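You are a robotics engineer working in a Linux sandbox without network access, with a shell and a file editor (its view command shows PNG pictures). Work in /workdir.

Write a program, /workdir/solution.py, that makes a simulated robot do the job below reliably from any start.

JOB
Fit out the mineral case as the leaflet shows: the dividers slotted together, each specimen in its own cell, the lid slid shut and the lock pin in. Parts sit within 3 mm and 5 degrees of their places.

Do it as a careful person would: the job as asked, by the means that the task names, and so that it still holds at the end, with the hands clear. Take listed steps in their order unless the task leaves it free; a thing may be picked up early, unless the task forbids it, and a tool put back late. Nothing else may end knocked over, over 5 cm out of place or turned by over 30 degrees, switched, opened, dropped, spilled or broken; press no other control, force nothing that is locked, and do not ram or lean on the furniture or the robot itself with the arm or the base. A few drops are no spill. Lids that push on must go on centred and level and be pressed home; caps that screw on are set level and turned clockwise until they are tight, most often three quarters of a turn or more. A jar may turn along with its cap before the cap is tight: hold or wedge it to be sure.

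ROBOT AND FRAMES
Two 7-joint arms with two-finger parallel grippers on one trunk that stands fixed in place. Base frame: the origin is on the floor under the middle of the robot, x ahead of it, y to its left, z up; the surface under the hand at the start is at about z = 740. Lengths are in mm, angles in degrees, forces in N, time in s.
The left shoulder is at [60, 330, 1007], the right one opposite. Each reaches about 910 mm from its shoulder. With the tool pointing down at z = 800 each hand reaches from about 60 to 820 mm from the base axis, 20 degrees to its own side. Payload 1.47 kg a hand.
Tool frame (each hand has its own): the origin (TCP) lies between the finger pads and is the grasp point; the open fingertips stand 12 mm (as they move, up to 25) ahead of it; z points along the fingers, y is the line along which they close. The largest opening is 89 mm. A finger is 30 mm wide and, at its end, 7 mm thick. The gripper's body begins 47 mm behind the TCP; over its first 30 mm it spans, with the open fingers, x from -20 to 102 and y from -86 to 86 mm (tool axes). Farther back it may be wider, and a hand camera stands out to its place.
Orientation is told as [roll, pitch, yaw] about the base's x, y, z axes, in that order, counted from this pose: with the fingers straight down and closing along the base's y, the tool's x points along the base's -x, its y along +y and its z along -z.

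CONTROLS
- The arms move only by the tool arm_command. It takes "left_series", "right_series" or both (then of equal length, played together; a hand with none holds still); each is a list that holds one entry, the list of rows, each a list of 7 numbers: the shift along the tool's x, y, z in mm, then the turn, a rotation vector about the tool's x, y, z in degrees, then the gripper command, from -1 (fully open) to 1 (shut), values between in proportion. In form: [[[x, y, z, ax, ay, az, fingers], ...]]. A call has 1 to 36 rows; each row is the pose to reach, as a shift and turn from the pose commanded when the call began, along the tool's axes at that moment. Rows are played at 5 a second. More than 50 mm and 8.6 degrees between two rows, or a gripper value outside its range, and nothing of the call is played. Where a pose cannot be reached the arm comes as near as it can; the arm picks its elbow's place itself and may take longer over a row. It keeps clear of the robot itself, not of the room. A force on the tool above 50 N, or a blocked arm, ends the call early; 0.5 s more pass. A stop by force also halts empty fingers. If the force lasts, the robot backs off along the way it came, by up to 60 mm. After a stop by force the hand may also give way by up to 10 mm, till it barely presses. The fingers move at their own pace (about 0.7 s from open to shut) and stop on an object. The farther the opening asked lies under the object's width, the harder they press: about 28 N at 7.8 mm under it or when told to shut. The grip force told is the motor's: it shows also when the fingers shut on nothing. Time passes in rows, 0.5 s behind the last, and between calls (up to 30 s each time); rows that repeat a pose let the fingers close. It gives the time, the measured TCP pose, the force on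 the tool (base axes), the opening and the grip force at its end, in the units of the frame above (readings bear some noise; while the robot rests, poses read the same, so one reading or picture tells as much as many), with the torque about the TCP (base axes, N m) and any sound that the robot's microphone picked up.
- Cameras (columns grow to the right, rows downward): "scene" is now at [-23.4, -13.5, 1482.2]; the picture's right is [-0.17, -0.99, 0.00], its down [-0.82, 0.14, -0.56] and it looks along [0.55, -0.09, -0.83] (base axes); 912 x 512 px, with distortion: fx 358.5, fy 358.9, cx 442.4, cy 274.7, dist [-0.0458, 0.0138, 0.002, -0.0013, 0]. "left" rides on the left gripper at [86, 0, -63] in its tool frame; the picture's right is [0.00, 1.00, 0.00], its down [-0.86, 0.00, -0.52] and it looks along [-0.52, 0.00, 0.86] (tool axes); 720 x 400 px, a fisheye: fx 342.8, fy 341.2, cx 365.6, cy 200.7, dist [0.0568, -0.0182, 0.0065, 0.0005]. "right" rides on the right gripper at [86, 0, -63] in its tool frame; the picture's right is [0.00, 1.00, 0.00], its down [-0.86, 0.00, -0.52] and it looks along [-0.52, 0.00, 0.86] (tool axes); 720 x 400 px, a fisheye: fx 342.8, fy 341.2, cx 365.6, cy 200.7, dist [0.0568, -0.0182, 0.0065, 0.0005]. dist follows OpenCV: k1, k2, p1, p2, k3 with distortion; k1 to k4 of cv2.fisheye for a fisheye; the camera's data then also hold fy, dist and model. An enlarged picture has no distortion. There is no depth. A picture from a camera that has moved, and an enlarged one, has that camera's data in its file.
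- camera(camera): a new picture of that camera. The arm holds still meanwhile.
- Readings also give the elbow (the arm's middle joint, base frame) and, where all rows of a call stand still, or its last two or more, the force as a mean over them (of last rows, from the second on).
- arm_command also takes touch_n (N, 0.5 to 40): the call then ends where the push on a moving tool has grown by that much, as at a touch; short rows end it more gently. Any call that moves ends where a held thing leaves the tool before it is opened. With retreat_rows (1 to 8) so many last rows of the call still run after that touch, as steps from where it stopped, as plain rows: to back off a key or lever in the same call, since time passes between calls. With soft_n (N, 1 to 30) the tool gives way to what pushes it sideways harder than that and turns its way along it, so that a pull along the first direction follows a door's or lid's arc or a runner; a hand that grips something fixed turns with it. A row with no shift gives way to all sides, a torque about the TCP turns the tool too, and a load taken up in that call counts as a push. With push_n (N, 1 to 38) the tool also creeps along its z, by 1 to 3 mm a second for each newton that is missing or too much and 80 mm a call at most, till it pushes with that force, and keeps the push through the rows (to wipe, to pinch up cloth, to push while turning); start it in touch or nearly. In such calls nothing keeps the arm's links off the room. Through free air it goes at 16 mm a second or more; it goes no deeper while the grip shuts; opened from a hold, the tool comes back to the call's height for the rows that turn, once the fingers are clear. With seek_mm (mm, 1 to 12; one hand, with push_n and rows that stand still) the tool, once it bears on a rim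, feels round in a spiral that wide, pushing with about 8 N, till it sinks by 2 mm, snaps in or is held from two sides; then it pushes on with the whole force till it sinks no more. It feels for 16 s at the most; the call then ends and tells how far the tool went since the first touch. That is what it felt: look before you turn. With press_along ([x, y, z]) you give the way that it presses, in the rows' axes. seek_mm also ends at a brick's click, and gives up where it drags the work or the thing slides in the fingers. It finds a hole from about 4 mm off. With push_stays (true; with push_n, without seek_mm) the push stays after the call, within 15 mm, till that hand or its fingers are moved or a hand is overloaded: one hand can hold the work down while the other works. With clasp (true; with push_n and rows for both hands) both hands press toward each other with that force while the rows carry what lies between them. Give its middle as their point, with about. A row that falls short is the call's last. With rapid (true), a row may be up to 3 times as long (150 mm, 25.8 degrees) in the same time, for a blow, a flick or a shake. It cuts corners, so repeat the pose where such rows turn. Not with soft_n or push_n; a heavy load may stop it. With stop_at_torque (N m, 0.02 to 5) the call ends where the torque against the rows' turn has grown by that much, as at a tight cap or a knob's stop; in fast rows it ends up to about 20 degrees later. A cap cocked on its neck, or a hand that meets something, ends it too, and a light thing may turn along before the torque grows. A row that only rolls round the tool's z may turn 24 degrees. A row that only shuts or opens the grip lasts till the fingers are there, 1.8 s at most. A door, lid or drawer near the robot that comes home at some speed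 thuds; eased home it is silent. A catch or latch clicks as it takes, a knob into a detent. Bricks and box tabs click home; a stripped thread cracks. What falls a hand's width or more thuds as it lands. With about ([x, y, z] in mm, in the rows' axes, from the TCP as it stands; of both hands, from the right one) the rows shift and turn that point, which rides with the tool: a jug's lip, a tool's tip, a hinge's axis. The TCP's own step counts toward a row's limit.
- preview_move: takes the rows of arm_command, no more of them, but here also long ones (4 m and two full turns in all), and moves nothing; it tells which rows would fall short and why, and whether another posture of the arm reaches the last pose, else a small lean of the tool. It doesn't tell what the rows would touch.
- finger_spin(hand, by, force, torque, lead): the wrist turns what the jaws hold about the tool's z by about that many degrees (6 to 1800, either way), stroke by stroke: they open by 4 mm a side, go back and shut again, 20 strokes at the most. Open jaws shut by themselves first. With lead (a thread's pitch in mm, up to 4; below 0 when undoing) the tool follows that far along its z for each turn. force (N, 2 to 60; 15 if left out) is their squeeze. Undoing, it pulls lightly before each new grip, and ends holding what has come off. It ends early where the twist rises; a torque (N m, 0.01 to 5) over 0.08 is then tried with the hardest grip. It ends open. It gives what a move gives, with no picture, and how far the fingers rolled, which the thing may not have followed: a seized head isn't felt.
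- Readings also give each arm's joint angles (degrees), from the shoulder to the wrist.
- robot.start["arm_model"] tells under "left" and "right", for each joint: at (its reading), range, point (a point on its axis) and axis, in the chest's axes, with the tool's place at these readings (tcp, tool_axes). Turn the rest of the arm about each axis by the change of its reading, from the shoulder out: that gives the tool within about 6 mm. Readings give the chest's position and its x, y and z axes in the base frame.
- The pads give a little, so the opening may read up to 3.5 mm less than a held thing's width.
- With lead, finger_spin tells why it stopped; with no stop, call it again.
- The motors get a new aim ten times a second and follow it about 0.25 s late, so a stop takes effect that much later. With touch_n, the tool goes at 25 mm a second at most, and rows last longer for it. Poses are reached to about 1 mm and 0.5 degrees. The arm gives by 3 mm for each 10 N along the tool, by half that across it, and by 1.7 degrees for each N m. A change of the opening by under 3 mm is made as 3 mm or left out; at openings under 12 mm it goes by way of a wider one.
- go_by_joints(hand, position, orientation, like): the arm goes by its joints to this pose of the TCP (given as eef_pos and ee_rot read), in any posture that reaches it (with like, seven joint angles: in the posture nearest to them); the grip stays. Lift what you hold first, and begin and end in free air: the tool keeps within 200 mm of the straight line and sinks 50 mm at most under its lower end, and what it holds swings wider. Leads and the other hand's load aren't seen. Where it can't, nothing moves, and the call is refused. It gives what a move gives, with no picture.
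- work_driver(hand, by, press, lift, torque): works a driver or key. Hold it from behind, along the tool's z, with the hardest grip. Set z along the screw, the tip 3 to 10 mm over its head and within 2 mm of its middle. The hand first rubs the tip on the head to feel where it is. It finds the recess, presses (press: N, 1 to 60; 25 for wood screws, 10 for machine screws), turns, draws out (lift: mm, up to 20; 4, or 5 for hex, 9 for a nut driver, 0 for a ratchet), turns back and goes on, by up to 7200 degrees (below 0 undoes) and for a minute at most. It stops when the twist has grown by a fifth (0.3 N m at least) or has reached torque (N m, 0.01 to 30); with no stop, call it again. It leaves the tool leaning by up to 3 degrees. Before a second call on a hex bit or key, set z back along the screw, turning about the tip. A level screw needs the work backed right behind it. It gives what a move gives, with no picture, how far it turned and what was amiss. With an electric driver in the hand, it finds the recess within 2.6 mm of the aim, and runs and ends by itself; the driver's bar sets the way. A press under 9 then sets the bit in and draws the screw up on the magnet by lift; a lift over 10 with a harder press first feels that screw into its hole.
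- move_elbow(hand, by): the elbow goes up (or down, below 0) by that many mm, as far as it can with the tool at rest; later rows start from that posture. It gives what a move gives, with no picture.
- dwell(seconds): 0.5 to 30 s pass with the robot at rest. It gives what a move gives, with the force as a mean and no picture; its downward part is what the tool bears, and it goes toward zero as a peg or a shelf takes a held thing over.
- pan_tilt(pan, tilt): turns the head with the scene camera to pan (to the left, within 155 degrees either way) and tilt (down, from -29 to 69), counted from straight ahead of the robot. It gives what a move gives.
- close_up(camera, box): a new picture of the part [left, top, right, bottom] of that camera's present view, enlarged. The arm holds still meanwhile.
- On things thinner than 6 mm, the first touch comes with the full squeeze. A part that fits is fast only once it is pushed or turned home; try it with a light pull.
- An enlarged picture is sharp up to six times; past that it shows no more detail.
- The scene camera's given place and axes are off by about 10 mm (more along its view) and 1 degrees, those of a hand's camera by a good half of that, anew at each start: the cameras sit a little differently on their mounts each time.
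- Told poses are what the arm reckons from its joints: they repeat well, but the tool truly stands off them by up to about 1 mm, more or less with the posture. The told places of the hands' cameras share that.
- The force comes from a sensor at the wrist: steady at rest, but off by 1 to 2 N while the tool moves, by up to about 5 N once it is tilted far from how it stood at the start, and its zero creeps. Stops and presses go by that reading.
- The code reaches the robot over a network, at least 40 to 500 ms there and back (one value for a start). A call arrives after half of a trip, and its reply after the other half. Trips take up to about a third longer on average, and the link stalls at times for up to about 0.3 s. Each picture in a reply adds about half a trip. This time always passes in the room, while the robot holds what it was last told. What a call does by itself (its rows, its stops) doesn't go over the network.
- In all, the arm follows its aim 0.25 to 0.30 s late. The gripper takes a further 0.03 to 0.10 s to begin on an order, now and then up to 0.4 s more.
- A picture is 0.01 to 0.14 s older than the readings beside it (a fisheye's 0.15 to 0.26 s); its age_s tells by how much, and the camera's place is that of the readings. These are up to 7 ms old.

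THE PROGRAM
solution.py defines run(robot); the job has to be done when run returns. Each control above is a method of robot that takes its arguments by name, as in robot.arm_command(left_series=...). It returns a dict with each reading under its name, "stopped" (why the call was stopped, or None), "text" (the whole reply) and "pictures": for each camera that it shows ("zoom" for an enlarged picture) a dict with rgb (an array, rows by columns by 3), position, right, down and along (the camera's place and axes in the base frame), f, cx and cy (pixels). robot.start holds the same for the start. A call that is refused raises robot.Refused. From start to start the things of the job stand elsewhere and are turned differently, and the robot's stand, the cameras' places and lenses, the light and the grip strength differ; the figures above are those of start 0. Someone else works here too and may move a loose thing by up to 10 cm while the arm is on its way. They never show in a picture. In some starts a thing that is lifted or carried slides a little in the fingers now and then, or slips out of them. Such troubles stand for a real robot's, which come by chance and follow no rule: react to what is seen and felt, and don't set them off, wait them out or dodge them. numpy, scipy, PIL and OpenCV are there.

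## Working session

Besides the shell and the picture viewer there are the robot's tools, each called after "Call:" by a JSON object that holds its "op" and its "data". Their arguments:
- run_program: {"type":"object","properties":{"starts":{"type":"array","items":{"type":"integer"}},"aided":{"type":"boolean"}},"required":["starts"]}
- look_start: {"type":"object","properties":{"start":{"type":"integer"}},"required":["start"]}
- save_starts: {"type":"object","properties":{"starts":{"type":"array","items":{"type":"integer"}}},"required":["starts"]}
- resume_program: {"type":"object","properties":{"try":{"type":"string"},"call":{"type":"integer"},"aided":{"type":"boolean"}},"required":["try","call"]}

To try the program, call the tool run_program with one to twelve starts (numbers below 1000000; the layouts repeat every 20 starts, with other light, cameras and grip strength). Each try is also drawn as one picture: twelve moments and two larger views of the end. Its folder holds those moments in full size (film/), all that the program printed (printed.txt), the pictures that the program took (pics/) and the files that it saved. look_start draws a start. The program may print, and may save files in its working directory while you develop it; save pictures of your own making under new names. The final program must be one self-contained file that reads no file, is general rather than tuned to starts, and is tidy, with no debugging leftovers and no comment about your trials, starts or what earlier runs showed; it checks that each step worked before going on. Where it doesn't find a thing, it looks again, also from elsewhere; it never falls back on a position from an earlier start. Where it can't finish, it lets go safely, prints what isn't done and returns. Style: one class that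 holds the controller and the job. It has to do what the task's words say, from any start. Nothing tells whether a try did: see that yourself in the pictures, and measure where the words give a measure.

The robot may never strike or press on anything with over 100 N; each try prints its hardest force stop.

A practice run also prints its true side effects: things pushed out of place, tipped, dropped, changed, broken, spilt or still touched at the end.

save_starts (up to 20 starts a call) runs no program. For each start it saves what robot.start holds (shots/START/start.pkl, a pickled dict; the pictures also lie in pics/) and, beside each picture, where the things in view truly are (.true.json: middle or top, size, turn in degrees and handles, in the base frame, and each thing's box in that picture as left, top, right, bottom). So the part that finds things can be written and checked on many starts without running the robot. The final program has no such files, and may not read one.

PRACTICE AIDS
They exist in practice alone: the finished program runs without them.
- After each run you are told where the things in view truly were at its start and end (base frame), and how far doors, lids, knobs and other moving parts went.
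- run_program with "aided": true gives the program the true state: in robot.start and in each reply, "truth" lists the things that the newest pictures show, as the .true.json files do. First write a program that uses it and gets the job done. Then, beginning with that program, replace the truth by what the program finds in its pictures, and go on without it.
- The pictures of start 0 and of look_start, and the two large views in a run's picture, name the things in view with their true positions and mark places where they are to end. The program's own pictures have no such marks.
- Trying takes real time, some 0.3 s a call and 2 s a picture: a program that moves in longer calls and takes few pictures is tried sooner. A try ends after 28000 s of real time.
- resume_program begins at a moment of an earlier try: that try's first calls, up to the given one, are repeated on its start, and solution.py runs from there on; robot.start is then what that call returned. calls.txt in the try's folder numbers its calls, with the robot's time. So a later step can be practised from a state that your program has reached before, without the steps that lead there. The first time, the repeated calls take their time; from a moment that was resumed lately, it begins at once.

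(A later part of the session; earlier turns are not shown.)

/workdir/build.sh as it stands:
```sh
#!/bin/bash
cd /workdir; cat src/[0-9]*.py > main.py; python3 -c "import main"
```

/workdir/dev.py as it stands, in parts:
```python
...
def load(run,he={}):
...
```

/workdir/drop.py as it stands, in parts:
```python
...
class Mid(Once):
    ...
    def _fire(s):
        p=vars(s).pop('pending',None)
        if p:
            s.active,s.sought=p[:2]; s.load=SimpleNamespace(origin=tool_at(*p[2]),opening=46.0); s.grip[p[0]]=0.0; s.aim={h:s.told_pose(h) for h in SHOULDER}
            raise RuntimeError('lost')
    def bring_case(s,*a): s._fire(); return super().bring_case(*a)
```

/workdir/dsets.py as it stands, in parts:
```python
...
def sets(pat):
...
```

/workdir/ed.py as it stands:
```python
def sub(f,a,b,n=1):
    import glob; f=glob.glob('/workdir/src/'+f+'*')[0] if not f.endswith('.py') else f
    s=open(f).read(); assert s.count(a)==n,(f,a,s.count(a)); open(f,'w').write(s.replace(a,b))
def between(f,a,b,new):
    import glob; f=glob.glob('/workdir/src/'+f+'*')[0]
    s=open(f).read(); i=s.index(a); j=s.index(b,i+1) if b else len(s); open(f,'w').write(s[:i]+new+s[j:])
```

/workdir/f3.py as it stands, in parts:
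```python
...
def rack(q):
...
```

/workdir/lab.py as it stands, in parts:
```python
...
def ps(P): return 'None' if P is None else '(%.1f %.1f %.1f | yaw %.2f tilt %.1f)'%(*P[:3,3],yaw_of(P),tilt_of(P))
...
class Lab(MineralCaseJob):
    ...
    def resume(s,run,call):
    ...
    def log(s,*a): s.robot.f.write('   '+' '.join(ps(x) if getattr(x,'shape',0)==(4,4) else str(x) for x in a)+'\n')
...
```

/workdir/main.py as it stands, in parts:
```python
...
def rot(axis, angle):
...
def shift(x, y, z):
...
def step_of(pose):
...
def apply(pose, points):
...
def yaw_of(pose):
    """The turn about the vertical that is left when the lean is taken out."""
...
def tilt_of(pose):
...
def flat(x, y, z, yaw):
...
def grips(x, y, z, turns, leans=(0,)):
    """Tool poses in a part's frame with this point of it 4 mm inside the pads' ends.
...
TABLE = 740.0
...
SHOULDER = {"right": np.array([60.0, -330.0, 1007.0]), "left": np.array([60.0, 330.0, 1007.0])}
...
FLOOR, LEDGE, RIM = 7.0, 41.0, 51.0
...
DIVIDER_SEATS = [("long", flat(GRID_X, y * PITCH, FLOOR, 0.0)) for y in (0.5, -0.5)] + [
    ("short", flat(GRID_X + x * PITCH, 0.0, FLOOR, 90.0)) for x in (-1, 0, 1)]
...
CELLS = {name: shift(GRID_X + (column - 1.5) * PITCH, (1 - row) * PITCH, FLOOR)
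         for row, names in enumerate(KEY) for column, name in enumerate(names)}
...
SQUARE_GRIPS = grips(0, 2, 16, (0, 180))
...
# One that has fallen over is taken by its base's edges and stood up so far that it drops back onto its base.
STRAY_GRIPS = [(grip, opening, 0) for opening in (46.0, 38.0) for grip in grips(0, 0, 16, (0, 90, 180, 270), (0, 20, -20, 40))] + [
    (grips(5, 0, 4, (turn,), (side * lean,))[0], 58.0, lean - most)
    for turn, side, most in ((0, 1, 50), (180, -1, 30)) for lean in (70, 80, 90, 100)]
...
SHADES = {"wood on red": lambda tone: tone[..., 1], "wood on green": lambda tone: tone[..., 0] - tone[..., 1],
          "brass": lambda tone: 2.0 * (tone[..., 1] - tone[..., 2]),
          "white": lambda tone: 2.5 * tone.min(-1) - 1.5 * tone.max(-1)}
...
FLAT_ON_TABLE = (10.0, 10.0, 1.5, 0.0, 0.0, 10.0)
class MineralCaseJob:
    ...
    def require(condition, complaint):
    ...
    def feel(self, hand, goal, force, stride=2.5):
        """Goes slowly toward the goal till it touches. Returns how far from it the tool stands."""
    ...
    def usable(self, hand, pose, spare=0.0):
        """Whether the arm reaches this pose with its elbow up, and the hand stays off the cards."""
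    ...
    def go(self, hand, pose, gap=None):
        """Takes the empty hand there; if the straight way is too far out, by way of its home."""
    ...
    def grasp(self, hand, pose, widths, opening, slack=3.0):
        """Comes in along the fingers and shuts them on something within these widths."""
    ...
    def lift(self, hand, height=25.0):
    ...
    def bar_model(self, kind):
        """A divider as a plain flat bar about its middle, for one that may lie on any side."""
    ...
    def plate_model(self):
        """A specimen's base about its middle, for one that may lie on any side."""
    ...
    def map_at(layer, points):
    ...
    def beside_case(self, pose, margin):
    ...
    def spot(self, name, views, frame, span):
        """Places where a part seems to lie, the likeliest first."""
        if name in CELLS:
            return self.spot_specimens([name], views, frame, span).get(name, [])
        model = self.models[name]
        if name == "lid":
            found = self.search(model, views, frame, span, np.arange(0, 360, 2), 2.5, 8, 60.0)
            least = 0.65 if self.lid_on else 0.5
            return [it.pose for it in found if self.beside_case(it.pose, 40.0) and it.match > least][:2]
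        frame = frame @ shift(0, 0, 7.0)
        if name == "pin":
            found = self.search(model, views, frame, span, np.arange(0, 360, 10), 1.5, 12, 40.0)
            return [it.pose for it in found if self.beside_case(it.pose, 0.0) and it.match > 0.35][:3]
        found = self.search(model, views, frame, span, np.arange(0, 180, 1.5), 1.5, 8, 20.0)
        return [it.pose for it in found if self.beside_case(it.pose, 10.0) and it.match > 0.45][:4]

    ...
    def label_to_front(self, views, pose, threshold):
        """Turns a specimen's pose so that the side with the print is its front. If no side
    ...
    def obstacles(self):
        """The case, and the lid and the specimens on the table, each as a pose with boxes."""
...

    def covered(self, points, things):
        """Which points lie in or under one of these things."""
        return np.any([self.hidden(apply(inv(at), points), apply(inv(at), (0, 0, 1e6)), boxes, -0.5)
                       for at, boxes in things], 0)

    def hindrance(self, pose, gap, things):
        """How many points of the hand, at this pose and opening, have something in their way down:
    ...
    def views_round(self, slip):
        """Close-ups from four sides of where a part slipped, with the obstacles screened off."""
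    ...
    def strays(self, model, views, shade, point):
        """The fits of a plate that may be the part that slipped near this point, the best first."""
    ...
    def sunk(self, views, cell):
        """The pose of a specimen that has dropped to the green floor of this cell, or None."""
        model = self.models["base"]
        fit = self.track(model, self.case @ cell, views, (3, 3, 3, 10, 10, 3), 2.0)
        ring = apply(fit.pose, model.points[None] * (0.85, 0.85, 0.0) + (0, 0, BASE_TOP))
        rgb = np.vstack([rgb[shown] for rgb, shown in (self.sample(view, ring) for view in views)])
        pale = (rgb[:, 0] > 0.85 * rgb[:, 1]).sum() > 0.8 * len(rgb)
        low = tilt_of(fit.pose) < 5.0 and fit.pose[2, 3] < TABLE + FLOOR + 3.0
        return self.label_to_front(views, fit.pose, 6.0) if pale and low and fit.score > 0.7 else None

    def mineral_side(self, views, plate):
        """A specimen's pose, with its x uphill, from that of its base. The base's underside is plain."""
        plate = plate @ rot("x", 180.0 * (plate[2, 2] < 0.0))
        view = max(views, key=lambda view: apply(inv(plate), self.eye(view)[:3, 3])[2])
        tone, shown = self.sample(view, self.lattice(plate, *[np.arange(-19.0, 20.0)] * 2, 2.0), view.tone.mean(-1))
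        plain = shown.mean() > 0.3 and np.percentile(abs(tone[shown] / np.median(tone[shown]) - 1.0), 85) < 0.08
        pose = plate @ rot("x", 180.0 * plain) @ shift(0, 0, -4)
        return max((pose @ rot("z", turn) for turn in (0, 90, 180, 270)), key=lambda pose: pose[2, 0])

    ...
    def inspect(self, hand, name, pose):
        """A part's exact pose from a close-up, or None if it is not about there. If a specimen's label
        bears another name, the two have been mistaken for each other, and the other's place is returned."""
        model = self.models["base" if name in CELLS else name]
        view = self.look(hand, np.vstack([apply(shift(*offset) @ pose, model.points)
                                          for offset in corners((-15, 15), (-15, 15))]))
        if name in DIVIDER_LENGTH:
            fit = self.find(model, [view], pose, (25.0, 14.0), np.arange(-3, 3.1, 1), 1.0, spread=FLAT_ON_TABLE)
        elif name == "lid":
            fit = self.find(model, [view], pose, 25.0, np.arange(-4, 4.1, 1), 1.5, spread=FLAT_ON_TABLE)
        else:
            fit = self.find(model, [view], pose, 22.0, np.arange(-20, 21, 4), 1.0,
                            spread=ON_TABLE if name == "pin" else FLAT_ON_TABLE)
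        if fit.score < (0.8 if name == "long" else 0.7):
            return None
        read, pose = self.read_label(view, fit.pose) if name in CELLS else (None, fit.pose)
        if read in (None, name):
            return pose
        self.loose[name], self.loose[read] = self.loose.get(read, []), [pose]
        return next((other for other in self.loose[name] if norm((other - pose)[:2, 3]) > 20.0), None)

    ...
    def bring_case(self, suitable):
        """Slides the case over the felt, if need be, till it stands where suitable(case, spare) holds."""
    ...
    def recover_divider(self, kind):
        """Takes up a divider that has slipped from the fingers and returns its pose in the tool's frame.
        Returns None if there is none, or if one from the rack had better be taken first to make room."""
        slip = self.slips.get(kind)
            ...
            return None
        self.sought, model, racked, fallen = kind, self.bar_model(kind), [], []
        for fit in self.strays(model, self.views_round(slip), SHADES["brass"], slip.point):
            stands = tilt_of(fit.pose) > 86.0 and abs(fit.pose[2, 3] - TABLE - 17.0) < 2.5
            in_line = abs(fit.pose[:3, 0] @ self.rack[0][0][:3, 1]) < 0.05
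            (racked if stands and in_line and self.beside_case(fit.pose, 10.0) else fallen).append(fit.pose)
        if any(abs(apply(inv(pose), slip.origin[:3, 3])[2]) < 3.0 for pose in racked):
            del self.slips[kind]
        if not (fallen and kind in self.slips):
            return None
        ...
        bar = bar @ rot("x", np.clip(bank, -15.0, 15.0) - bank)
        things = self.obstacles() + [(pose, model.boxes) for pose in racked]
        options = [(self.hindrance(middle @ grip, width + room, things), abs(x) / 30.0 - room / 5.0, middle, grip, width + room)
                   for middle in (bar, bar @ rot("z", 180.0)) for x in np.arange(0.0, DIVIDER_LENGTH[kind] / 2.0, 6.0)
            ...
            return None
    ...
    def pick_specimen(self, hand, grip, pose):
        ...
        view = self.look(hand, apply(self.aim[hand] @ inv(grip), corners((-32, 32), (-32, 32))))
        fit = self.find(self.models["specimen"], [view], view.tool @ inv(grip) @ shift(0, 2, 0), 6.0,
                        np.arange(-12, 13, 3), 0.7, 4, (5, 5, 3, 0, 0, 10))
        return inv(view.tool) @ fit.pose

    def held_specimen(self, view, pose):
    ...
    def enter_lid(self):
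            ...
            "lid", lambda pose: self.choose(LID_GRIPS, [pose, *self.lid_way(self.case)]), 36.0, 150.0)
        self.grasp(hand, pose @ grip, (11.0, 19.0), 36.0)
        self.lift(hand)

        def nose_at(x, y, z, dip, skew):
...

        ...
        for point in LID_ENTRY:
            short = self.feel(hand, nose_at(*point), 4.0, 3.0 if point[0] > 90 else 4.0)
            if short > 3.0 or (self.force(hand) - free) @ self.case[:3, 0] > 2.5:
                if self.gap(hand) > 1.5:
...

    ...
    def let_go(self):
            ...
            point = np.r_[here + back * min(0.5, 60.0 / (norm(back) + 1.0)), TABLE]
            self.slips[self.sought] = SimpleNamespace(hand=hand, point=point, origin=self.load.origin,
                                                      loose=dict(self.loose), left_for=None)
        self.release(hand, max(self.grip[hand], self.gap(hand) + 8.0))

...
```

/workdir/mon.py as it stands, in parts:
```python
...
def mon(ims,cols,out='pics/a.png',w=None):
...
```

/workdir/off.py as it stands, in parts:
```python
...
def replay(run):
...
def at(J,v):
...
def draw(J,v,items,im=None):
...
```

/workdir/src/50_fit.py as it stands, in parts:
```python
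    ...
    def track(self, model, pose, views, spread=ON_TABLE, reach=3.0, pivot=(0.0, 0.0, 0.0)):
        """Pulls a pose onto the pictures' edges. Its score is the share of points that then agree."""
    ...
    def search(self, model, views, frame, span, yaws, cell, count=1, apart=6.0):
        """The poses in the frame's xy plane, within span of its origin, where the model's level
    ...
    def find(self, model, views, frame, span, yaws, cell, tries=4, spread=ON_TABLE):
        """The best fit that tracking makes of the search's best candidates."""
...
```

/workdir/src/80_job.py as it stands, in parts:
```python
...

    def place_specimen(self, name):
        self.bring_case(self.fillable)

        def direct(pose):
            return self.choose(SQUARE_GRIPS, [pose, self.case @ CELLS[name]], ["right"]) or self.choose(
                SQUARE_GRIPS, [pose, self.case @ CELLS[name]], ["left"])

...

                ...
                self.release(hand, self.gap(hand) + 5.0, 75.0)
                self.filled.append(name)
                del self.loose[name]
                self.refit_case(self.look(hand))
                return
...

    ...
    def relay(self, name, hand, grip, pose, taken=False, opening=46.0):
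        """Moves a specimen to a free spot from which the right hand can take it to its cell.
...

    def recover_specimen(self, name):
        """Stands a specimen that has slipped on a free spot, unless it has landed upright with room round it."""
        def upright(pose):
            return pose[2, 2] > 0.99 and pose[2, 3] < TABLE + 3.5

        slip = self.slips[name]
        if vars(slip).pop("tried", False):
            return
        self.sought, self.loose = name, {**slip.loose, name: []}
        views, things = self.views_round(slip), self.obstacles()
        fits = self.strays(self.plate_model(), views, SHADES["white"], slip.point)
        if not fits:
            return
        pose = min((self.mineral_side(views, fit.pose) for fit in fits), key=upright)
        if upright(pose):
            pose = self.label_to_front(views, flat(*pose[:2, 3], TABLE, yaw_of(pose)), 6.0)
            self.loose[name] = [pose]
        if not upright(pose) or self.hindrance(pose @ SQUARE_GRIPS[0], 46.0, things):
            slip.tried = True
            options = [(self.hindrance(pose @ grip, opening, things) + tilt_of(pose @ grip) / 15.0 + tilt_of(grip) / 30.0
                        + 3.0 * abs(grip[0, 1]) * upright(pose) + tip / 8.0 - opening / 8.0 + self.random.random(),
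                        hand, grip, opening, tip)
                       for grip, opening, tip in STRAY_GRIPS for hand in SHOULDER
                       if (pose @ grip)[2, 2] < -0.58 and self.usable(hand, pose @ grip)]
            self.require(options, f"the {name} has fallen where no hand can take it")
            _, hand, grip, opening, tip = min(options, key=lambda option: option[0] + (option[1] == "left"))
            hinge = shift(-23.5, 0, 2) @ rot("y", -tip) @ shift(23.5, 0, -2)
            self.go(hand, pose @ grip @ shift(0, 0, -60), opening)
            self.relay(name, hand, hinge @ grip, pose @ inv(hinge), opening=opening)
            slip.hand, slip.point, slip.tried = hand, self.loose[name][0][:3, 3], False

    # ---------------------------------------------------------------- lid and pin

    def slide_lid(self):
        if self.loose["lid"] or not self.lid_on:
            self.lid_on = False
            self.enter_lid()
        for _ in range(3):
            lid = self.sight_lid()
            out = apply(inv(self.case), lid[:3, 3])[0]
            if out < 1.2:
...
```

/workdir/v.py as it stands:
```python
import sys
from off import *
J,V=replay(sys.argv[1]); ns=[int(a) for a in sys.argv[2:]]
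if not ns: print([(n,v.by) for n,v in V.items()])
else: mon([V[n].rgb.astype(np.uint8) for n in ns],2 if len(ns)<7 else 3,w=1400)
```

```bash
cd /workdir && python3 - <<'E'
from ed import *
sub('60','if pale and low and fit.score > 0.7 else None','if pale and low and fit.score > 0.7 and fit.seen > 60 else None')
s=open('src/80_job.py').read()
a=s.index('    def recover_specimen'); b=s.index('    # ---------------------------------------------------------------- lid and pin')
s=s[:a]+'''    def recover_specimen(self, name):
        """Stands a specimen that has slipped on a free spot, unless it has landed in its own place,
        or upright on the table with room round it."""
        def upright(pose):
            return pose[2, 2] > 0.99 and pose[2, 3] < TABLE + 3.5

        slip = self.slips[name]
        if vars(slip).pop("tried", False):
            return
        self.sought, self.loose = name, {**slip.loose, name: []}
        views, things = self.views_round(slip), self.obstacles()
        sunk = [pose for other, cell in CELLS.items() if other not in self.filled and (pose := self.sunk(views, cell)) is not None]
        if any(norm(step_of(inv(self.case @ CELLS[name]) @ pose)) < 10.0 for pose in sunk):
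            self.note_filled(name)
            return
        poses = sunk or [self.mineral_side(views, fit.pose)
                         for fit in self.strays(self.plate_model(), views, SHADES["white"], slip.point)]
        if not poses:
            return
        pose = min(poses, key=upright)
        if upright(pose):
            pose = self.label_to_front(views, flat(*pose[:2, 3], TABLE, yaw_of(pose)), 6.0)
            self.loose[name] = [pose]
            if not self.hindrance(pose @ SQUARE_GRIPS[0], 46.0, things):
                return
        crosswise = 3.0 if sunk or upright(pose) else 0.0
        options = [(self.hindrance(pose @ grip, opening, things) + tilt_of(pose @ grip) / 15.0 + tilt_of(grip) / 30.0
                    + crosswise * abs(grip[0, 1]) + tip / 8.0 - opening / 8.0 + (hand == "left") + self.random.random(),
                    hand, grip, opening, tip) for grip, opening, tip in STRAY_GRIPS for hand in SHOULDER
                   if (pose @ grip)[2, 2] < -0.58 and self.usable(hand, pose @ grip)]
        slip.tried = True
        self.require(options, f"the {name} has fallen where no hand can take it")
        _, hand, grip, opening, tip = min(options, key=lambda option: option[0])
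        hinge = shift(-23.5, 0, 2) @ rot("y", -tip) @ shift(23.5, 0, -2)
        self.go(hand, pose @ grip @ shift(0, 0, -60), opening)
        self.relay(name, hand, hinge @ grip, pose @ inv(hinge), opening=opening)
        slip.hand, slip.point, slip.tried = hand, self.loose[name][0][:3, 3], False

    def note_filled(self, name):
        self.filled.append(name)
        self.loose.pop(name, None)
        self.slips.pop(name, None)

'''+s[b:]
open('src/80_job.py','w').write(s)
sub('80','''                self.filled.append(name)
                del self.loose[name]
''','''                self.note_filled(name)
''')
sub('80','''    def place_specimen(self, name):
        self.bring_case(self.fillable)
''','''    def place_specimen(self, name):
        if name in self.filled:
            return
        self.bring_case(self.fillable)
''')
sub('00','for opening in (46.0, 38.0) for grip in grips(0, 0, 16','for opening in (46.0, 39.0, 34.0) for grip in grips(0, 0, 16')
E
./build.sh
grep -nE "=====|ROAM|SIDE|TROUBLE|relay|feel grasp" runs/031_start43/log.txt | cut -c1-200 | sed -n 3,28p
```

```text
74:   feel grasp left 0.0
86:   ===== seat_divider (1,) after call 73 real 154
92:   feel grasp left 0.0
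96:   TROUBLE it was lost on the way
120:   ROAM [ 373. -533.  740.] 0.86/702 [ 365. -512.  755.] [ -1.   0. -94.]; 0.64/624 [ 346. -472.  758.] [90. -0. 86.]; 0.58/701 [ 282. -522.  757.] [91. -0. 86.];
124:   feel grasp left 11.0
125:   TROUBLE the fingers met something on their way down
237:   ROAM [ 373. -533.  740.] 0.86/702 [ 363. -505.  755.] [ 1. -0. 85.]; 0.60/702 [ 337. -530.  757.] [102.   0. -95.]; 0.57/598 [ 315. -455.  757.] [-90.  -0.  85.];
241:   feel grasp left 11.5
242:   TROUBLE the fingers met something on their way down
354:   ROAM [ 373. -533.  740.] 0.85/702 [ 359. -505.  755.] [ -1.   0. -94.]; 0.68/631 [ 309. -472.  757.] [-90.  -0.  86.]; 0.65/677 [ 337. -476.  757.] [-102.   -0.   86.];
358:   feel grasp left 11.1
359:   TROUBLE the fingers met something on their way down
471:   ROAM [ 373. -533.  740.] 0.81/746 [ 355. -505.  755.] [ -1.   0. -95.]; 0.68/628 [ 305. -471.  757.] [90. -0. 86.]; 0.60/702 [ 329. -529.  758.] [102.   0. -94.];
475:   feel grasp left 0.0
484:   feel grasp left 0.0
495:   feel grasp left 0.0
509:   ===== seat_divider (2,) after call 503 real 1208
515:   feel grasp left 0.0
527:   ===== seat_divider (3,) after call 518 real 1236
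533:   feel grasp left 0.0
545:   ===== seat_divider (4,) after call 533 real 1265
551:   feel grasp left 0.0
563:   ===== place_specimen ('pyrite',) after call 548 real 1295
573:   feel grasp left 0.0
591:   ===== place_specimen ('malachite',) after call 572 real 1325
```

```bash
cd /workdir && for l in 121 238 355 472; do sed -n "$((l+2)),$((l+2))p" runs/031_start43/log.txt | cut -c1-150; done; sed -n 108,119p runs/031_start43/log.txt | grep close_up | tr '\n' ' '; N=$(sed -n 108,119p runs/031_start43/log.txt | grep close_up | sed 's/#//;s/ .*//' | sed -n '2p;3p' | tr '\n' ' '); python3 v.py 031_start43 $N
```

```text
#109 t259.2  right=7 touch_n=5.0 -> [359.7, -601.6, 783.3] [0.7, -0.5, 85.7] F[-0.1, -0.5, 0.0]  gap 32.1 q[-36, 8, -6, 142, 2, 31, 51] STOP stopped i
#230 t532.4  right=7 touch_n=5.0 -> [365.9, -493.8, 783.7] [-1.0, 0.0, -95.3] F[-0.6, -0.6, 0.6]  gap 31.6 q[-14, -1, -14, 153, -1, 28, -112] STOP sto
#351 t813.2  right=7 touch_n=5.0 -> [356.9, -534.8, 783.3] [1.4, 0.0, 85.9] F[-0.6, -0.6, 1.2]  gap 32.1 q[-39, 2, 5, 150, -2, 29, 61] STOP stopped in
#472 t1081.2  right=7 touch_n=5.0 -> [362.5, -415.0, 773.2] [-1.0, 0.2, -94.3] F[-0.6, -1.0, 0.5]  gap 31.6 q[-10, -4, -6, 160, -1, 25, -101]  
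#97 close_up right #100 close_up right #103 close_up right #106 close_up right 
```

View /workdir/pics/a.png

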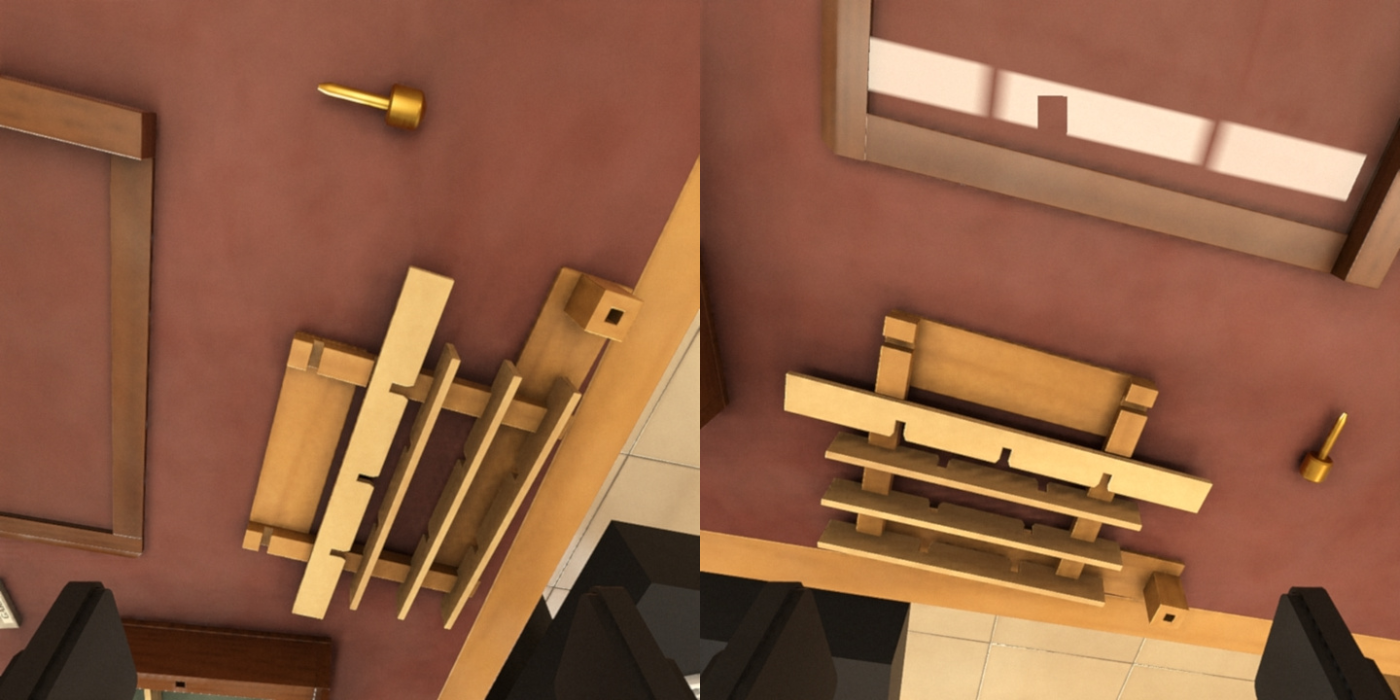

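```bash
cd /workdir && python3 - <<'E'
from ed import *
sub('80','''        self.sought, model, racked, fallen = kind, self.bar_model(kind), [], []
        for fit in self.strays(model, self.views_round(slip), SHADES["brass"], slip.point):
            stands = tilt_of(fit.pose) > 86.0 and abs(fit.pose[2, 3] - TABLE - 17.0) < 2.5
''','''        self.sought, racked, fallen = kind, [], []
        for fit in self.strays(self.bar_model(kind), self.views_round(slip), SHADES["brass"], slip.point):
            stands = tilt_of(fit.pose) > 75.0 and abs(fit.pose[2, 3] - TABLE - 17.0) < 2.5
''')
sub('80','''        things = self.obstacles() + [(pose, model.boxes) for pose in racked]
''','''        things = self.obstacles() + self.still_racked()
''')
sub('80','''        if any(abs(apply(inv(pose), slip.origin[:3, 3])[2]) < 3.0 for pose in racked):
            del self.slips[kind]
''','''        if any(tilt_of(pose) > 86.0 and abs(apply(inv(pose), slip.origin[:3, 3])[2]) < 3.0 for pose in racked):
            del self.slips[kind]
''')
sub('60','''    def covered(self, points, things):''','''    def still_racked(self):
        """The rack's slots that have not been emptied, each as a pose with the box of the longest divider left."""
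        slots = [self.rack[-1][0] @ shift(0, y, 0) for y in range(-120, 121, 30)]
        return [(slot, self.models[kind].boxes) for kind, _ in DIVIDER_SEATS[len(self.seated) + 1:][:1] for slot in slots
                if self.map_at(self.occupied, slot[:3, 3]) and all(norm((slot - pose)[:2, 3]) > 10.0 for pose, _ in self.rack)]

    def covered(self, points, things):''')
E
./build.sh; grep -nE "=====.*amazonite" -A200 runs/031_start43/log.txt | grep -E "feel|held|TROUBLE|=====|find" | cut -c1-170 | head -60
```

```text
1001:   ===== place_specimen ('amazonite',) after call 926 real 1936
1004-   find inspect (297.2 223.8 740.3 | yaw 68.69 tilt 0.0) moved [-1.8  0.5  0.3  0.   0.   0.3] score 1.00/130
1007-   feel grasp left 0.0
1011-   find pick_specimen (297.3 221.8 754.8 | yaw 68.77 tilt 0.1) moved [-1.  -3.2  0.3  0.  -0.   0.3] score 0.59/78
1014-   held moved [ 0.2 -0.   0.1  0.   0.   0. ]
1017-   feel place_specimen left 0.0
1019-   feel place_specimen left 4.3
1022-   held moved [0.5 0.1 0.7 0.  0.  0. ]
1025-   feel place_specimen left 0.0
1027-   feel place_specimen left 6.1
1030-   held moved [-0.2 -0.  -0.4 -0.  -0.  -0.2]
1033-   feel place_specimen left 0.0
1035-   feel place_specimen left 5.2
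1038-   feel set_down left 0.0
1040-   feel set_down left 0.0
1051-   find survey (435.7 -238.6 740.0 | yaw -86.00 tilt 0.0) moved [-0.1  0.9  0.   0.   0.  -0. ] score 0.89/1729
1058-   find inspect (298.9 225.6 740.5 | yaw 64.33 tilt 0.0) moved [-0.9 -0.   0.5  0.   0.  -0.1] score 1.00/130
1061-   feel grasp left 0.0
1065-   find pick_specimen (299.4 225.4 754.5 | yaw 60.46 tilt 0.5) moved [ 0.8 -2.  -0.3 -0.   0.  -3.9] score 1.00/79
1068-   held moved [ 0.2  0.1  0.1 -0.   0.  -0.1]
1071-   feel place_specimen left 0.0
1073-   feel place_specimen left 0.0
1075-   feel place_specimen left 2.4
1079-   ===== slide_lid () after call 989 real 2028
1082-   find inspect (564.8 -532.3 739.7 | yaw -90.42 tilt 0.0) moved [-0.2 -0.2 -0.3  0.   0.  -0.4] score 0.86/351
1085-   find locate_case (435.1 -238.3 740.0 | yaw -86.13 tilt 0.0) moved [-0.4 -0.4  0.   0.   0.  -0.1] score 0.75/582
1088-   find inspect (565.0 -532.2 739.7 | yaw -90.40 tilt 0.0) moved [-0.1  0.2  0.1  0.   0.   0. ] score 0.87/351
1091-   feel grasp left 0.0
1096-   held lid [ 0.9  0.8  0.4 -0.   0.1 -0.1]
1098-   feel enter_lid left 0.0
1100-   feel enter_lid left 0.0
1102-   feel enter_lid left 0.0
1104-   feel enter_lid left 0.0
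1106-   feel enter_lid left 0.0
1108-   feel enter_lid left 0.0
1110-   feel enter_lid left 0.0
1112-   feel enter_lid left 0.0
1114-   feel enter_lid left 0.0
1116-   feel enter_lid left 0.0
1118-   feel enter_lid left 54.0
1122-   feel set_down left 0.0
1124-   feel set_down left 2.6
1135-   find survey (435.7 -238.6 740.0 | yaw -86.01 tilt 0.0) moved [0.3 0.6 0.  0.  0.  0.1] score 0.89/1717
1142-   find inspect (566.7 -533.0 739.6 | yaw -90.48 tilt 0.0) moved [ 0.5 -0.8 -0.4  0.   0.  -0.5] score 0.86/351
1145-   find locate_case (435.3 -238.1 740.0 | yaw -86.14 tilt 0.0) moved [-0.1  0.2  0.   0.   0.  -0. ] score 0.77/556
1148-   find inspect (566.8 -533.0 739.6 | yaw -90.47 tilt 0.0) moved [-0.   0.1  0.   0.   0.   0. ] score 0.86/351
1151-   feel grasp left 0.0
1156-   held lid [ 0.9  0.4  0.3  0.   0.1 -0.1]
1158-   feel enter_lid left 0.0
1160-   feel enter_lid left 0.0
1162-   feel enter_lid left 0.0
1164-   feel enter_lid left 0.0
1166-   feel enter_lid left 0.0
1168-   feel enter_lid left 0.0
1170-   feel enter_lid left 0.0
1172-   feel enter_lid left 0.0
1174-   feel enter_lid left 0.0
1176-   feel enter_lid left 0.0
1178-   feel enter_lid left 0.0
1180-   feel enter_lid left 0.0
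```

```bash
cd /workdir && sed -n '1111,1120p;1171,1181p' runs/031_start43/log.txt | grep '^#' | cut -c1-215; sed -n 1010p runs/031_start43/log.txt
```

```text
#1013 t2218.8  right=8 touch_n=4.0 -> [453.3, -518.8, 813.3] [0.6, 0.0, -176.0] F[-0.5, -0.4, -2.1] T[0.0, -0.12, 0.02] gap 15.9 q[-14, 8, -11, 136, 2, 36, -31]  
#1014 t2221.4  right=8 touch_n=4.0 -> [451.7, -488.4, 812.1] [0.3, 0.1, -176.0] F[-0.3, -0.7, -2.0] T[0.02, -0.1, 0.0] gap 15.9 q[-12, 6, -10, 138, 2, 35, -27]  
#1015 t2226.1  right=15 touch_n=4.0 -> [447.1, -429.4, 812.4] [0.2, 0.1, -176.0] F[-0.6, -0.3, -0.5]  gap 15.9 q[-8, 3, -7, 143, 0, 34, -18]  
#1016 t2227.7  right=15 touch_n=4.0 -> [446.3, -422.5, 812.4] [0.1, 0.1, -176.0] F[-0.5, 0.5, -0.4]  gap 15.9 q[-7, 2, -6, 144, 0, 34, -18] STOP stopped in row 4 (right hand): the force on the tool changed by as muc
#1017 t2234.9  right=31 -> [459.5, -604.3, 811.7] [0.3, 0.0, -176.0] F[-0.6, -0.1, -2.6] T[-0.1, -0.11, 0.02] gap 15.9 q[-21, 16, -14, 125, 6, 39, -42]  
#1018 t2237.4  right=8 -> [565.1, -647.7, 815.2] [0.1, 0.3, 179.7] F[-0.4, -0.4, -2.1] T[-0.06, -0.08, 0.02] gap 15.9 q[-22, 34, -12, 96, 9, 50, -37]  
#1057 t2309.5  right=8 touch_n=4.0 -> [453.1, -518.4, 814.0] [0.5, 0.1, -176.1] F[-0.1, -0.6, -2.3] T[-0.01, -0.03, 0.01] gap 15.9 q[-11, 8, -14, 136, 3, 36, -31]  
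#1058 t2312.2  right=8 touch_n=4.0 -> [450.5, -488.5, 813.1] [0.2, 0.2, -176.0] F[0.0, -0.5, -2.2] T[-0.03, 0.0, 0.02] gap 15.9 q[-9, 6, -13, 138, 2, 35, -28]  
#1059 t2316.1  right=15 touch_n=4.0 -> [447.3, -428.6, 812.9] [0.2, 0.1, -176.1] F[-0.3, -0.5, -2.1] T[-0.02, -0.06, 0.01] gap 15.9 q[-4, 2, -10, 143, 0, 34, -18]  
#1060 t2320.2  right=16 touch_n=4.0 -> [442.8, -368.9, 813.1] [0.2, 0.2, -176.1] F[-0.2, -0.8, -1.5]  gap 15.9 q[0, 0, -6, 146, 0, 34, -9]  
#1061 t2322.8  right=8 touch_n=8.0 -> [442.3, -352.4, 813.3] [0.2, 0.2, -176.0] F[0.5, -6.9, -1.8] T[-0.09, -0.1, 0.2] gap 15.9 q[1, 0, -4, 146, 0, 34, -7]  
#1062 t2324.9  right=3 -> [442.3, -352.5, 813.0] [0.2, 0.2, -176.0] F[-0.3, -0.6, -1.2]  gap 36.5 q[1, 0, -4, 146, 0, 34, -7]  
#935 close_up right
```

```bash
cd /workdir && python3 - <<'E'
from ed import *
sub('80','''            short = self.feel(hand, nose_at(*point), 4.0, 3.0 if point[0] > 90 else 4.0)
            if short > 3.0 or''','''            for _ in range(1 if point[0] > 60 else 3):
                if (short := self.feel(hand, nose_at(*point), 4.0, 3.0 if point[0] > 90 else 4.0)) < 3.0:
                    break
            if short > 3.0 or''')
E
./build.sh; grep -h "find pick_specimen" runs/03*/log.txt runs/028*/log.txt runs/02[12]*/log.txt | sed 's/.*score //;s/\/.*//' | sort -n | head -24 | tr '\n' ' '; grep -h "find pick_specimen" runs/03*/log.txt runs/028*/log.txt runs/02[12]*/log.txt | wc -l
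cat > s7.py <<'E'
from off import *
J,V=replay('031_start43'); v=at(J,V[935]); m=J.models['specimen']; P=flat(297.3,221.8,754.8,68.77)
for y in (0,1.5,3,4.5):
  for a in (-6,-3,0):
    f=J.track(m,P@shift(0,y,0)@rot('z',a),[v],(5,5,3,0,0,10),1.75); print(y,a,ps(f.pose),'%.2f'%f.score)
mon([draw(J,v,[(m,P)])],1,w=700)
E
python3 s7.py
```

```text
0.59 0.96 0.96 0.97 0.99 0.99 0.99 0.99 0.99 0.99 0.99 0.99 0.99 0.99 0.99 0.99 0.99 1.00 1.00 1.00 1.00 1.00 1.00 1.00 291
0 -6 (295.7 221.2 754.9 | yaw 64.61 tilt 0.0) 0.85
0 -3 (295.7 221.2 754.9 | yaw 64.61 tilt 0.0) 0.85
0 0 (297.3 221.8 754.8 | yaw 68.74 tilt 0.0) 0.58
1.5 -6 (295.7 221.2 754.9 | yaw 64.60 tilt 0.0) 0.85
1.5 -3 (295.7 221.2 754.9 | yaw 64.61 tilt 0.0) 0.85
1.5 0 (297.3 221.8 754.8 | yaw 68.73 tilt 0.0) 0.58
3 -6 (295.7 221.2 754.9 | yaw 64.60 tilt 0.0) 0.85
3 -3 (295.7 221.2 754.9 | yaw 64.61 tilt 0.0) 0.85
3 0 (293.9 218.0 748.2 | yaw 68.41 tilt 0.0) 0.39
4.5 -6 (293.1 224.0 757.0 | yaw 64.69 tilt 0.0) 0.59
4.5 -3 (293.1 224.0 757.0 | yaw 64.69 tilt 0.0) 0.59
4.5 0 (291.5 223.2 754.9 | yaw 64.77 tilt 0.0) 0.55
```

View /workdir/pics/a.png

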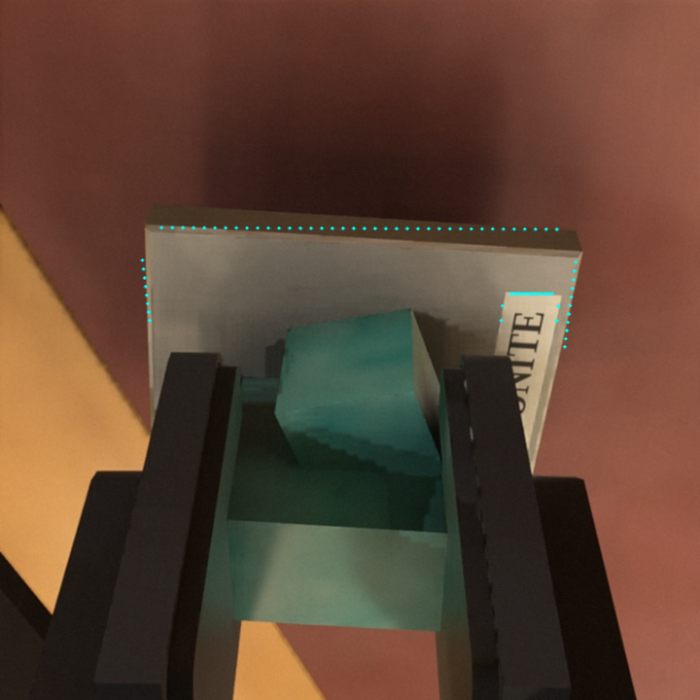

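```bash
cd /workdir && python3 - <<'E'
from ed import *
sub('80','''        fit = self.find(self.models["specimen"], [view], view.tool @ inv(grip) @ shift(0, 2, 0), 6.0,
                        np.arange(-12, 13, 3), 0.7, 4, (5, 5, 3, 0, 0, 10))
        return inv(view.tool) @ fit.pose
''','''        model, spread = self.models["specimen"], (5, 5, 3, 0, 0, 10)
        rough = self.find(model, [view], view.tool @ inv(grip) @ shift(0, 2, 0), 6.0, np.arange(-12, 13, 3), 0.7, 4, spread)
        fits = [self.track(model, rough.pose @ rot("z", turn), [view], spread, 1.75) for turn in (-4, 4)]
        return inv(view.tool) @ max(rough, *fits, key=lambda fit: fit.score).pose
''')
E
./build.sh; for d in runs/019* runs/02[0-2]* runs/031*; do [ -f $d/log.txt ] && awk -v d=$(basename $d) '/=====/{s=$2} /left the tool/{c[s]++} /=====/{n[s]++} END{printf "%s:", d; for(k in c) printf " %s=%d", k, c[k]; printf " (lid %d pin %d)\n", n["slide_lid"], n["lock_lid"]}' $d/log.txt; done | tr '\n' ';' | sed 's/_start/_/g; s/place_specimen/sp/g; s/seat_divider/dv/g'
```

```text
019_3: (lid 0 pin 0);019_8: sp=3 (lid 1 pin 0);020_0: (lid 1 pin 0);020_1: dv=1 (lid 0 pin 0);020_10: (lid 0 pin 0);020_13: (lid 0 pin 0);020_3: (lid 1 pin 0);020_5: (lid 1 pin 0);021_22: (lid 0 pin 0);021_24: sp=1 (lid 1 pin 1);021_26: sp=1 (lid 1 pin 1);021_27: (lid 0 pin 0);021_29: (lid 1 pin 0);021_30: (lid 0 pin 0);021_31: (lid 1 pin 1);021_32: sp=3 (lid 1 pin 1);021_33: (lid 1 pin 1);021_34: (lid 0 pin 0);021_35: (lid 1 pin 1);021_36: (lid 0 pin 0);022_22: (lid 1 pin 1);022_27: sp=1 (lid 1 pin 1);022_29: (lid 1 pin 1);022_30: (lid 1 pin 1);022_36: (lid 1 pin 1);022_37: (lid 1 pin 1);022_38: (lid 1 pin 0);022_39: dv=2 (lid 0 pin 0);031_39: sp=1 (lid 1 pin 1);031_40: (lid 1 pin 1);031_43: dv=1 sp=3 (lid 1 pin 1);031_48: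 (lid 1 pin 1);031_51: dv=1 sp=2 (lid 1 pin 1);031_55: sp=1 (lid 0 pin 0);
```

```bash
cd /workdir && cat > s8.py <<'E'
from dsets import *
ims=[]
for r,J,vs in sets('026_*'):
    if vs[0].step and vs[0].step[0]=='slide_lid':
        print(r,[v.n for v in vs],vs[0].rgb.shape); ims+=[cv2.resize(v.rgb.astype(np.uint8),(400,400)) for v in vs[:3]]
print(len(ims))
if ims: mon(ims,3,w=1200)
E
python3 s8.py; grep -h -A3 "drop slide_lid" runs/026*/log.txt | head -0; for d in runs/026*; do grep -A400 "drop slide_lid" $d/log.txt | grep -E "DROP|TROUBLE" | head -2; done
```

```text
026_start17 [484, 487, 490, 493] (720, 720, 3)
3
   DROP at row 0 of 7 (577.6 -615.6 820.7 | yaw 176.70 tilt 0.0)
   TROUBLE it was lost on the way
```

```bash
cd /workdir && python3 - <<'E'
from ed import *
sub('60','''            least = 0.65 if self.lid_on else 0.5
            return [it.pose for it in found if self.beside_case(it.pose, 40.0) and it.match > least][:2]
''','''            least = 0.65 if self.lid_on else 0.5
            poses = [it.pose for it in found if self.beside_case(it.pose, 40.0) and it.match > least][:2]
            if name in self.slips and not self.lid_on:
                slip = self.slips[name]
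                poses.append(self.leaning_lid(views, shift(*slip.point) @ rot("z", yaw_of(slip.loose[name][0]) + slip.turn), 220.0).pose)
            return poses
''')
sub('60','''            found = self.search(model, views, frame, span, np.arange(0, 360, 10), 1.5, 12, 40.0)
            return [it.pose for it in found if self.beside_case(it.pose, 0.0) and it.match > 0.35][:3]
''','''            turns = np.arange(0, 360, 10)
            found = [it for it in self.search(model, views, frame, span, turns, 1.5, 12, 40.0) if self.beside_case(it.pose, 0.0)]
            if name in self.slips:
                found += self.search(model, views, self.case @ shift(0, 0, LEDGE + 11.0), (110.0, 85.0), turns, 1.5, 3, 40.0)
            return [it.pose for it in sorted(found, key=lambda it: -it.match) if it.match > 0.35][:5]
''')
sub('60','''            fit = self.find(model, [view], pose, 25.0, np.arange(-4, 4.1, 1), 1.5, spread=FLAT_ON_TABLE)
''','''            fit = self.find(model, [view], pose, 25.0, np.arange(-4, 4.1, 1), 1.5, spread=FLAT_ON_TABLE)
            if fit.score < 0.8 and name in self.slips:
                fit = max(fit, self.leaning_lid([view], pose, 40.0), key=lambda fit: fit.score)
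''')
sub('60','''    def mineral_side(self''','''    def leaning_lid(self, views, pose, span):
        """The best fit near this pose of a lid that may have come down on something."""
        rests = [shift(0, 0, z) for z in (0.0, 13.0, RIM)] + [
            shift(0, 0, 2.0 * tilt) @ rot("z", way) @ rot("x", tilt) @ rot("z", -way)
            for tilt in (4, 9, 15) for way in range(0, 360, 45)]
        for reach, turns in ((span, np.arange(-40, 41, 2)), (25.0, np.arange(-4, 5, 2))):
            level = flat(*pose[:2, 3], TABLE, yaw_of(pose))
            fit = max((self.find(self.models["lid"], views, level @ rest, reach, turns, 2.5, 2, (10, 10, 10, 5, 5, 5))
                       for rest in rests), key=lambda fit: fit.score - 20.0 / (fit.seen + 1))
            pose = fit.pose
        return fit

    def mineral_side(self''')
sub('80','''SimpleNamespace(hand=hand, point=point, origin=self.load.origin,
                                                      loose=dict(self.loose), left_for=None)''','''SimpleNamespace(
                hand=hand, point=point, turn=yaw_of(self.aim[hand]) - yaw_of(self.load.origin),
                origin=self.load.origin, loose=dict(self.loose), left_for=None)''')
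sub('80','''        self.grasp(hand, pose @ grip, (11.0, 19.0), 36.0)
        self.lift(hand)
''','''        self.grasp(hand, pose @ grip, (11.0, 19.0), 36.0)
        self.lift(hand, 25.0 + 3.0 * tilt_of(pose))
''')
E
./build.sh; cat >> drop.py <<'E'
class Again(Drop):
    """drops n times in each of the named steps"""
    def __init__(s,robot,counts,window=(0.15,0.95),seed=0): super().__init__(robot); s.rng=np.random.default_rng(seed); s.counts=dict(counts); s.window=window; s.fresh=None
    def armed(s,hand):
        n=s.step[0]
        if s.load is None or s.counts.get(n,0)<=0 or s.rng.uniform()<0.3: return False
        s.counts[n]-=1; return True
    def leaning_lid(s,*a):
        s.depth+=1; t=time.time()
        try: r=super().leaning_lid(*a)
        finally: s.depth-=1
        s.log('LEAN',r.pose,'%.2f/%d %.0fs'%(r.score,r.seen,time.time()-t)); return r
E
grep "===== slide_lid" runs/031*/log.txt; grep "===== lock_lid" runs/031*/log.txt
cat > solution.py <<'E'
import sys; sys.path.insert(0,'/workdir')
from drop import *
def run(robot): Again(robot,{'slide_lid':3,'lock_lid':3},seed=1).resume('031_start48',CALL).run()
E
sed -i "s/CALL/$(grep '===== slide_lid' runs/031_start48/log.txt | sed 's/.*call //;s/ .*//')/" solution.py; cat solution.py
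```

```text
runs/031_start39/log.txt:   ===== slide_lid () after call 443 real 733
runs/031_start40/log.txt:   ===== slide_lid () after call 415 real 626
runs/031_start43/log.txt:   ===== slide_lid () after call 989 real 2028
runs/031_start48/log.txt:   ===== slide_lid () after call 426 real 679
runs/031_start51/log.txt:   ===== slide_lid () after call 566 real 1021
runs/031_start39/log.txt:   ===== lock_lid () after call 504 real 876
runs/031_start40/log.txt:   ===== lock_lid () after call 473 real 757
runs/031_start43/log.txt:   ===== lock_lid () after call 1066 real 2177
runs/031_start48/log.txt:   ===== lock_lid () after call 459 real 747
runs/031_start51/log.txt:   ===== lock_lid () after call 625 real 1136
import sys; sys.path.insert(0,'/workdir')
from drop import *
def run(robot): Again(robot,{'slide_lid':3,'lock_lid':3},seed=1).resume('031_start48',426).run()
```

Call:
{"op": "resume_program", "data": {"try": "runs/031_start48", "call": 426, "aided": true}}

```text
start 48: the program ran to its end; ended at 1417 s after 313 calls; force stops 1, the hardest at 50 N; side effects: none; picture: runs/032_start48/film.png
truly, at the start (base frame, mm): mineral case middle [536.0, -159.0, 765.0], turned -87.0 degrees; short divider middle [390.0, -427.0, 757.0], turned -103.0 degrees; short divider middle [419.0, -434.0, 757.0], turned -103.0 degrees; short divider middle [448.0, -441.0, 757.0], turned -103.0 degrees; long divider middle [477.0, -447.0, 757.0], turned -103.0 degrees; long divider middle [507.0, -454.0, 757.0], turned -103.0 degrees; pyrite specimen middle [427.0, 339.0, 755.0], turned 51.0 degrees; malachite specimen middle [670.0, 235.0, 755.0], turned -96.0 degrees; quartz specimen middle [656.0, 312.0, 755.0], turned 118.0 degrees;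 garnet specimen middle [696.0, -135.0, 753.0], turned -154.0 degrees; lapis specimen middle [389.0, -33.0, 754.0], turned 174.0 degrees; calcite specimen middle [675.0, 22.0, 753.0], turned -66.0 degrees; obsidian specimen middle [560.0, 83.0, 755.0], turned -103.0 degrees; sulphur specimen middle [393.0, 231.0, 755.0], turned -100.0 degrees; amethyst specimen middle [469.0, 130.0, 755.0], turned -30.0 degrees; galena specimen middle [491.0, 215.0, 754.0], turned -135.0 degrees
truly, at the end (base frame, mm): mineral case middle [539.0, -158.0, 765.0], turned -88.0 degrees; short divider middle [540.0, -208.0, 757.0], turned 2.0 degrees; short divider middle [539.0, -154.0, 757.0], turned 2.0 degrees; short divider middle [537.0, -100.0, 757.0], turned 2.0 degrees; long divider middle [512.0, -155.0, 757.0], turned 92.0 degrees; long divider middle [566.0, -154.0, 757.0], turned 92.0 degrees; pyrite specimen middle [591.0, -72.0, 762.0], turned -89.0 degrees; malachite specimen middle [591.0, -126.0, 762.0], turned -88.0 degrees; quartz specimen middle [594.0, -180.0, 762.0], turned -88.0 degrees; garnet specimen middle [595.0, -234.0, 760.0], turned -88.0 degrees; lapis specimen middle [537.0, -73.0, 761.0], turned -88.0 degrees; calcite specimen middle [539.0, -128.0, 760.0], turned -88.0 degrees; obsidian specimen middle [540.0, -181.0, 762.0], turned -88.0 degrees; sulphur specimen middle [542.0, -235.0, 762.0], turned -89.0 degrees; amethyst specimen middle [482.0, -75.0, 762.0], turned -88.0 degrees; galena specimen middle [483.0, -130.0, 761.0], turned -89.0 degrees
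slide_lid(): it was lost on the way.
lock_lid(): it was lost on the way.
lock_lid(): the fingers met something on their way down.
lock_lid(): the fingers met something on their way down.
lock_lid(): the fingers met something on their way down.
lock_lid(): the fingers met something on their way down.
lock_lid(): the fingers met something on their way down.
lock_lid(): the fingers met something on their way down.
lock_lid(): the fingers met something on their way down.
lock_lid(): the fingers met something on their way down.
Not done: the pin
```

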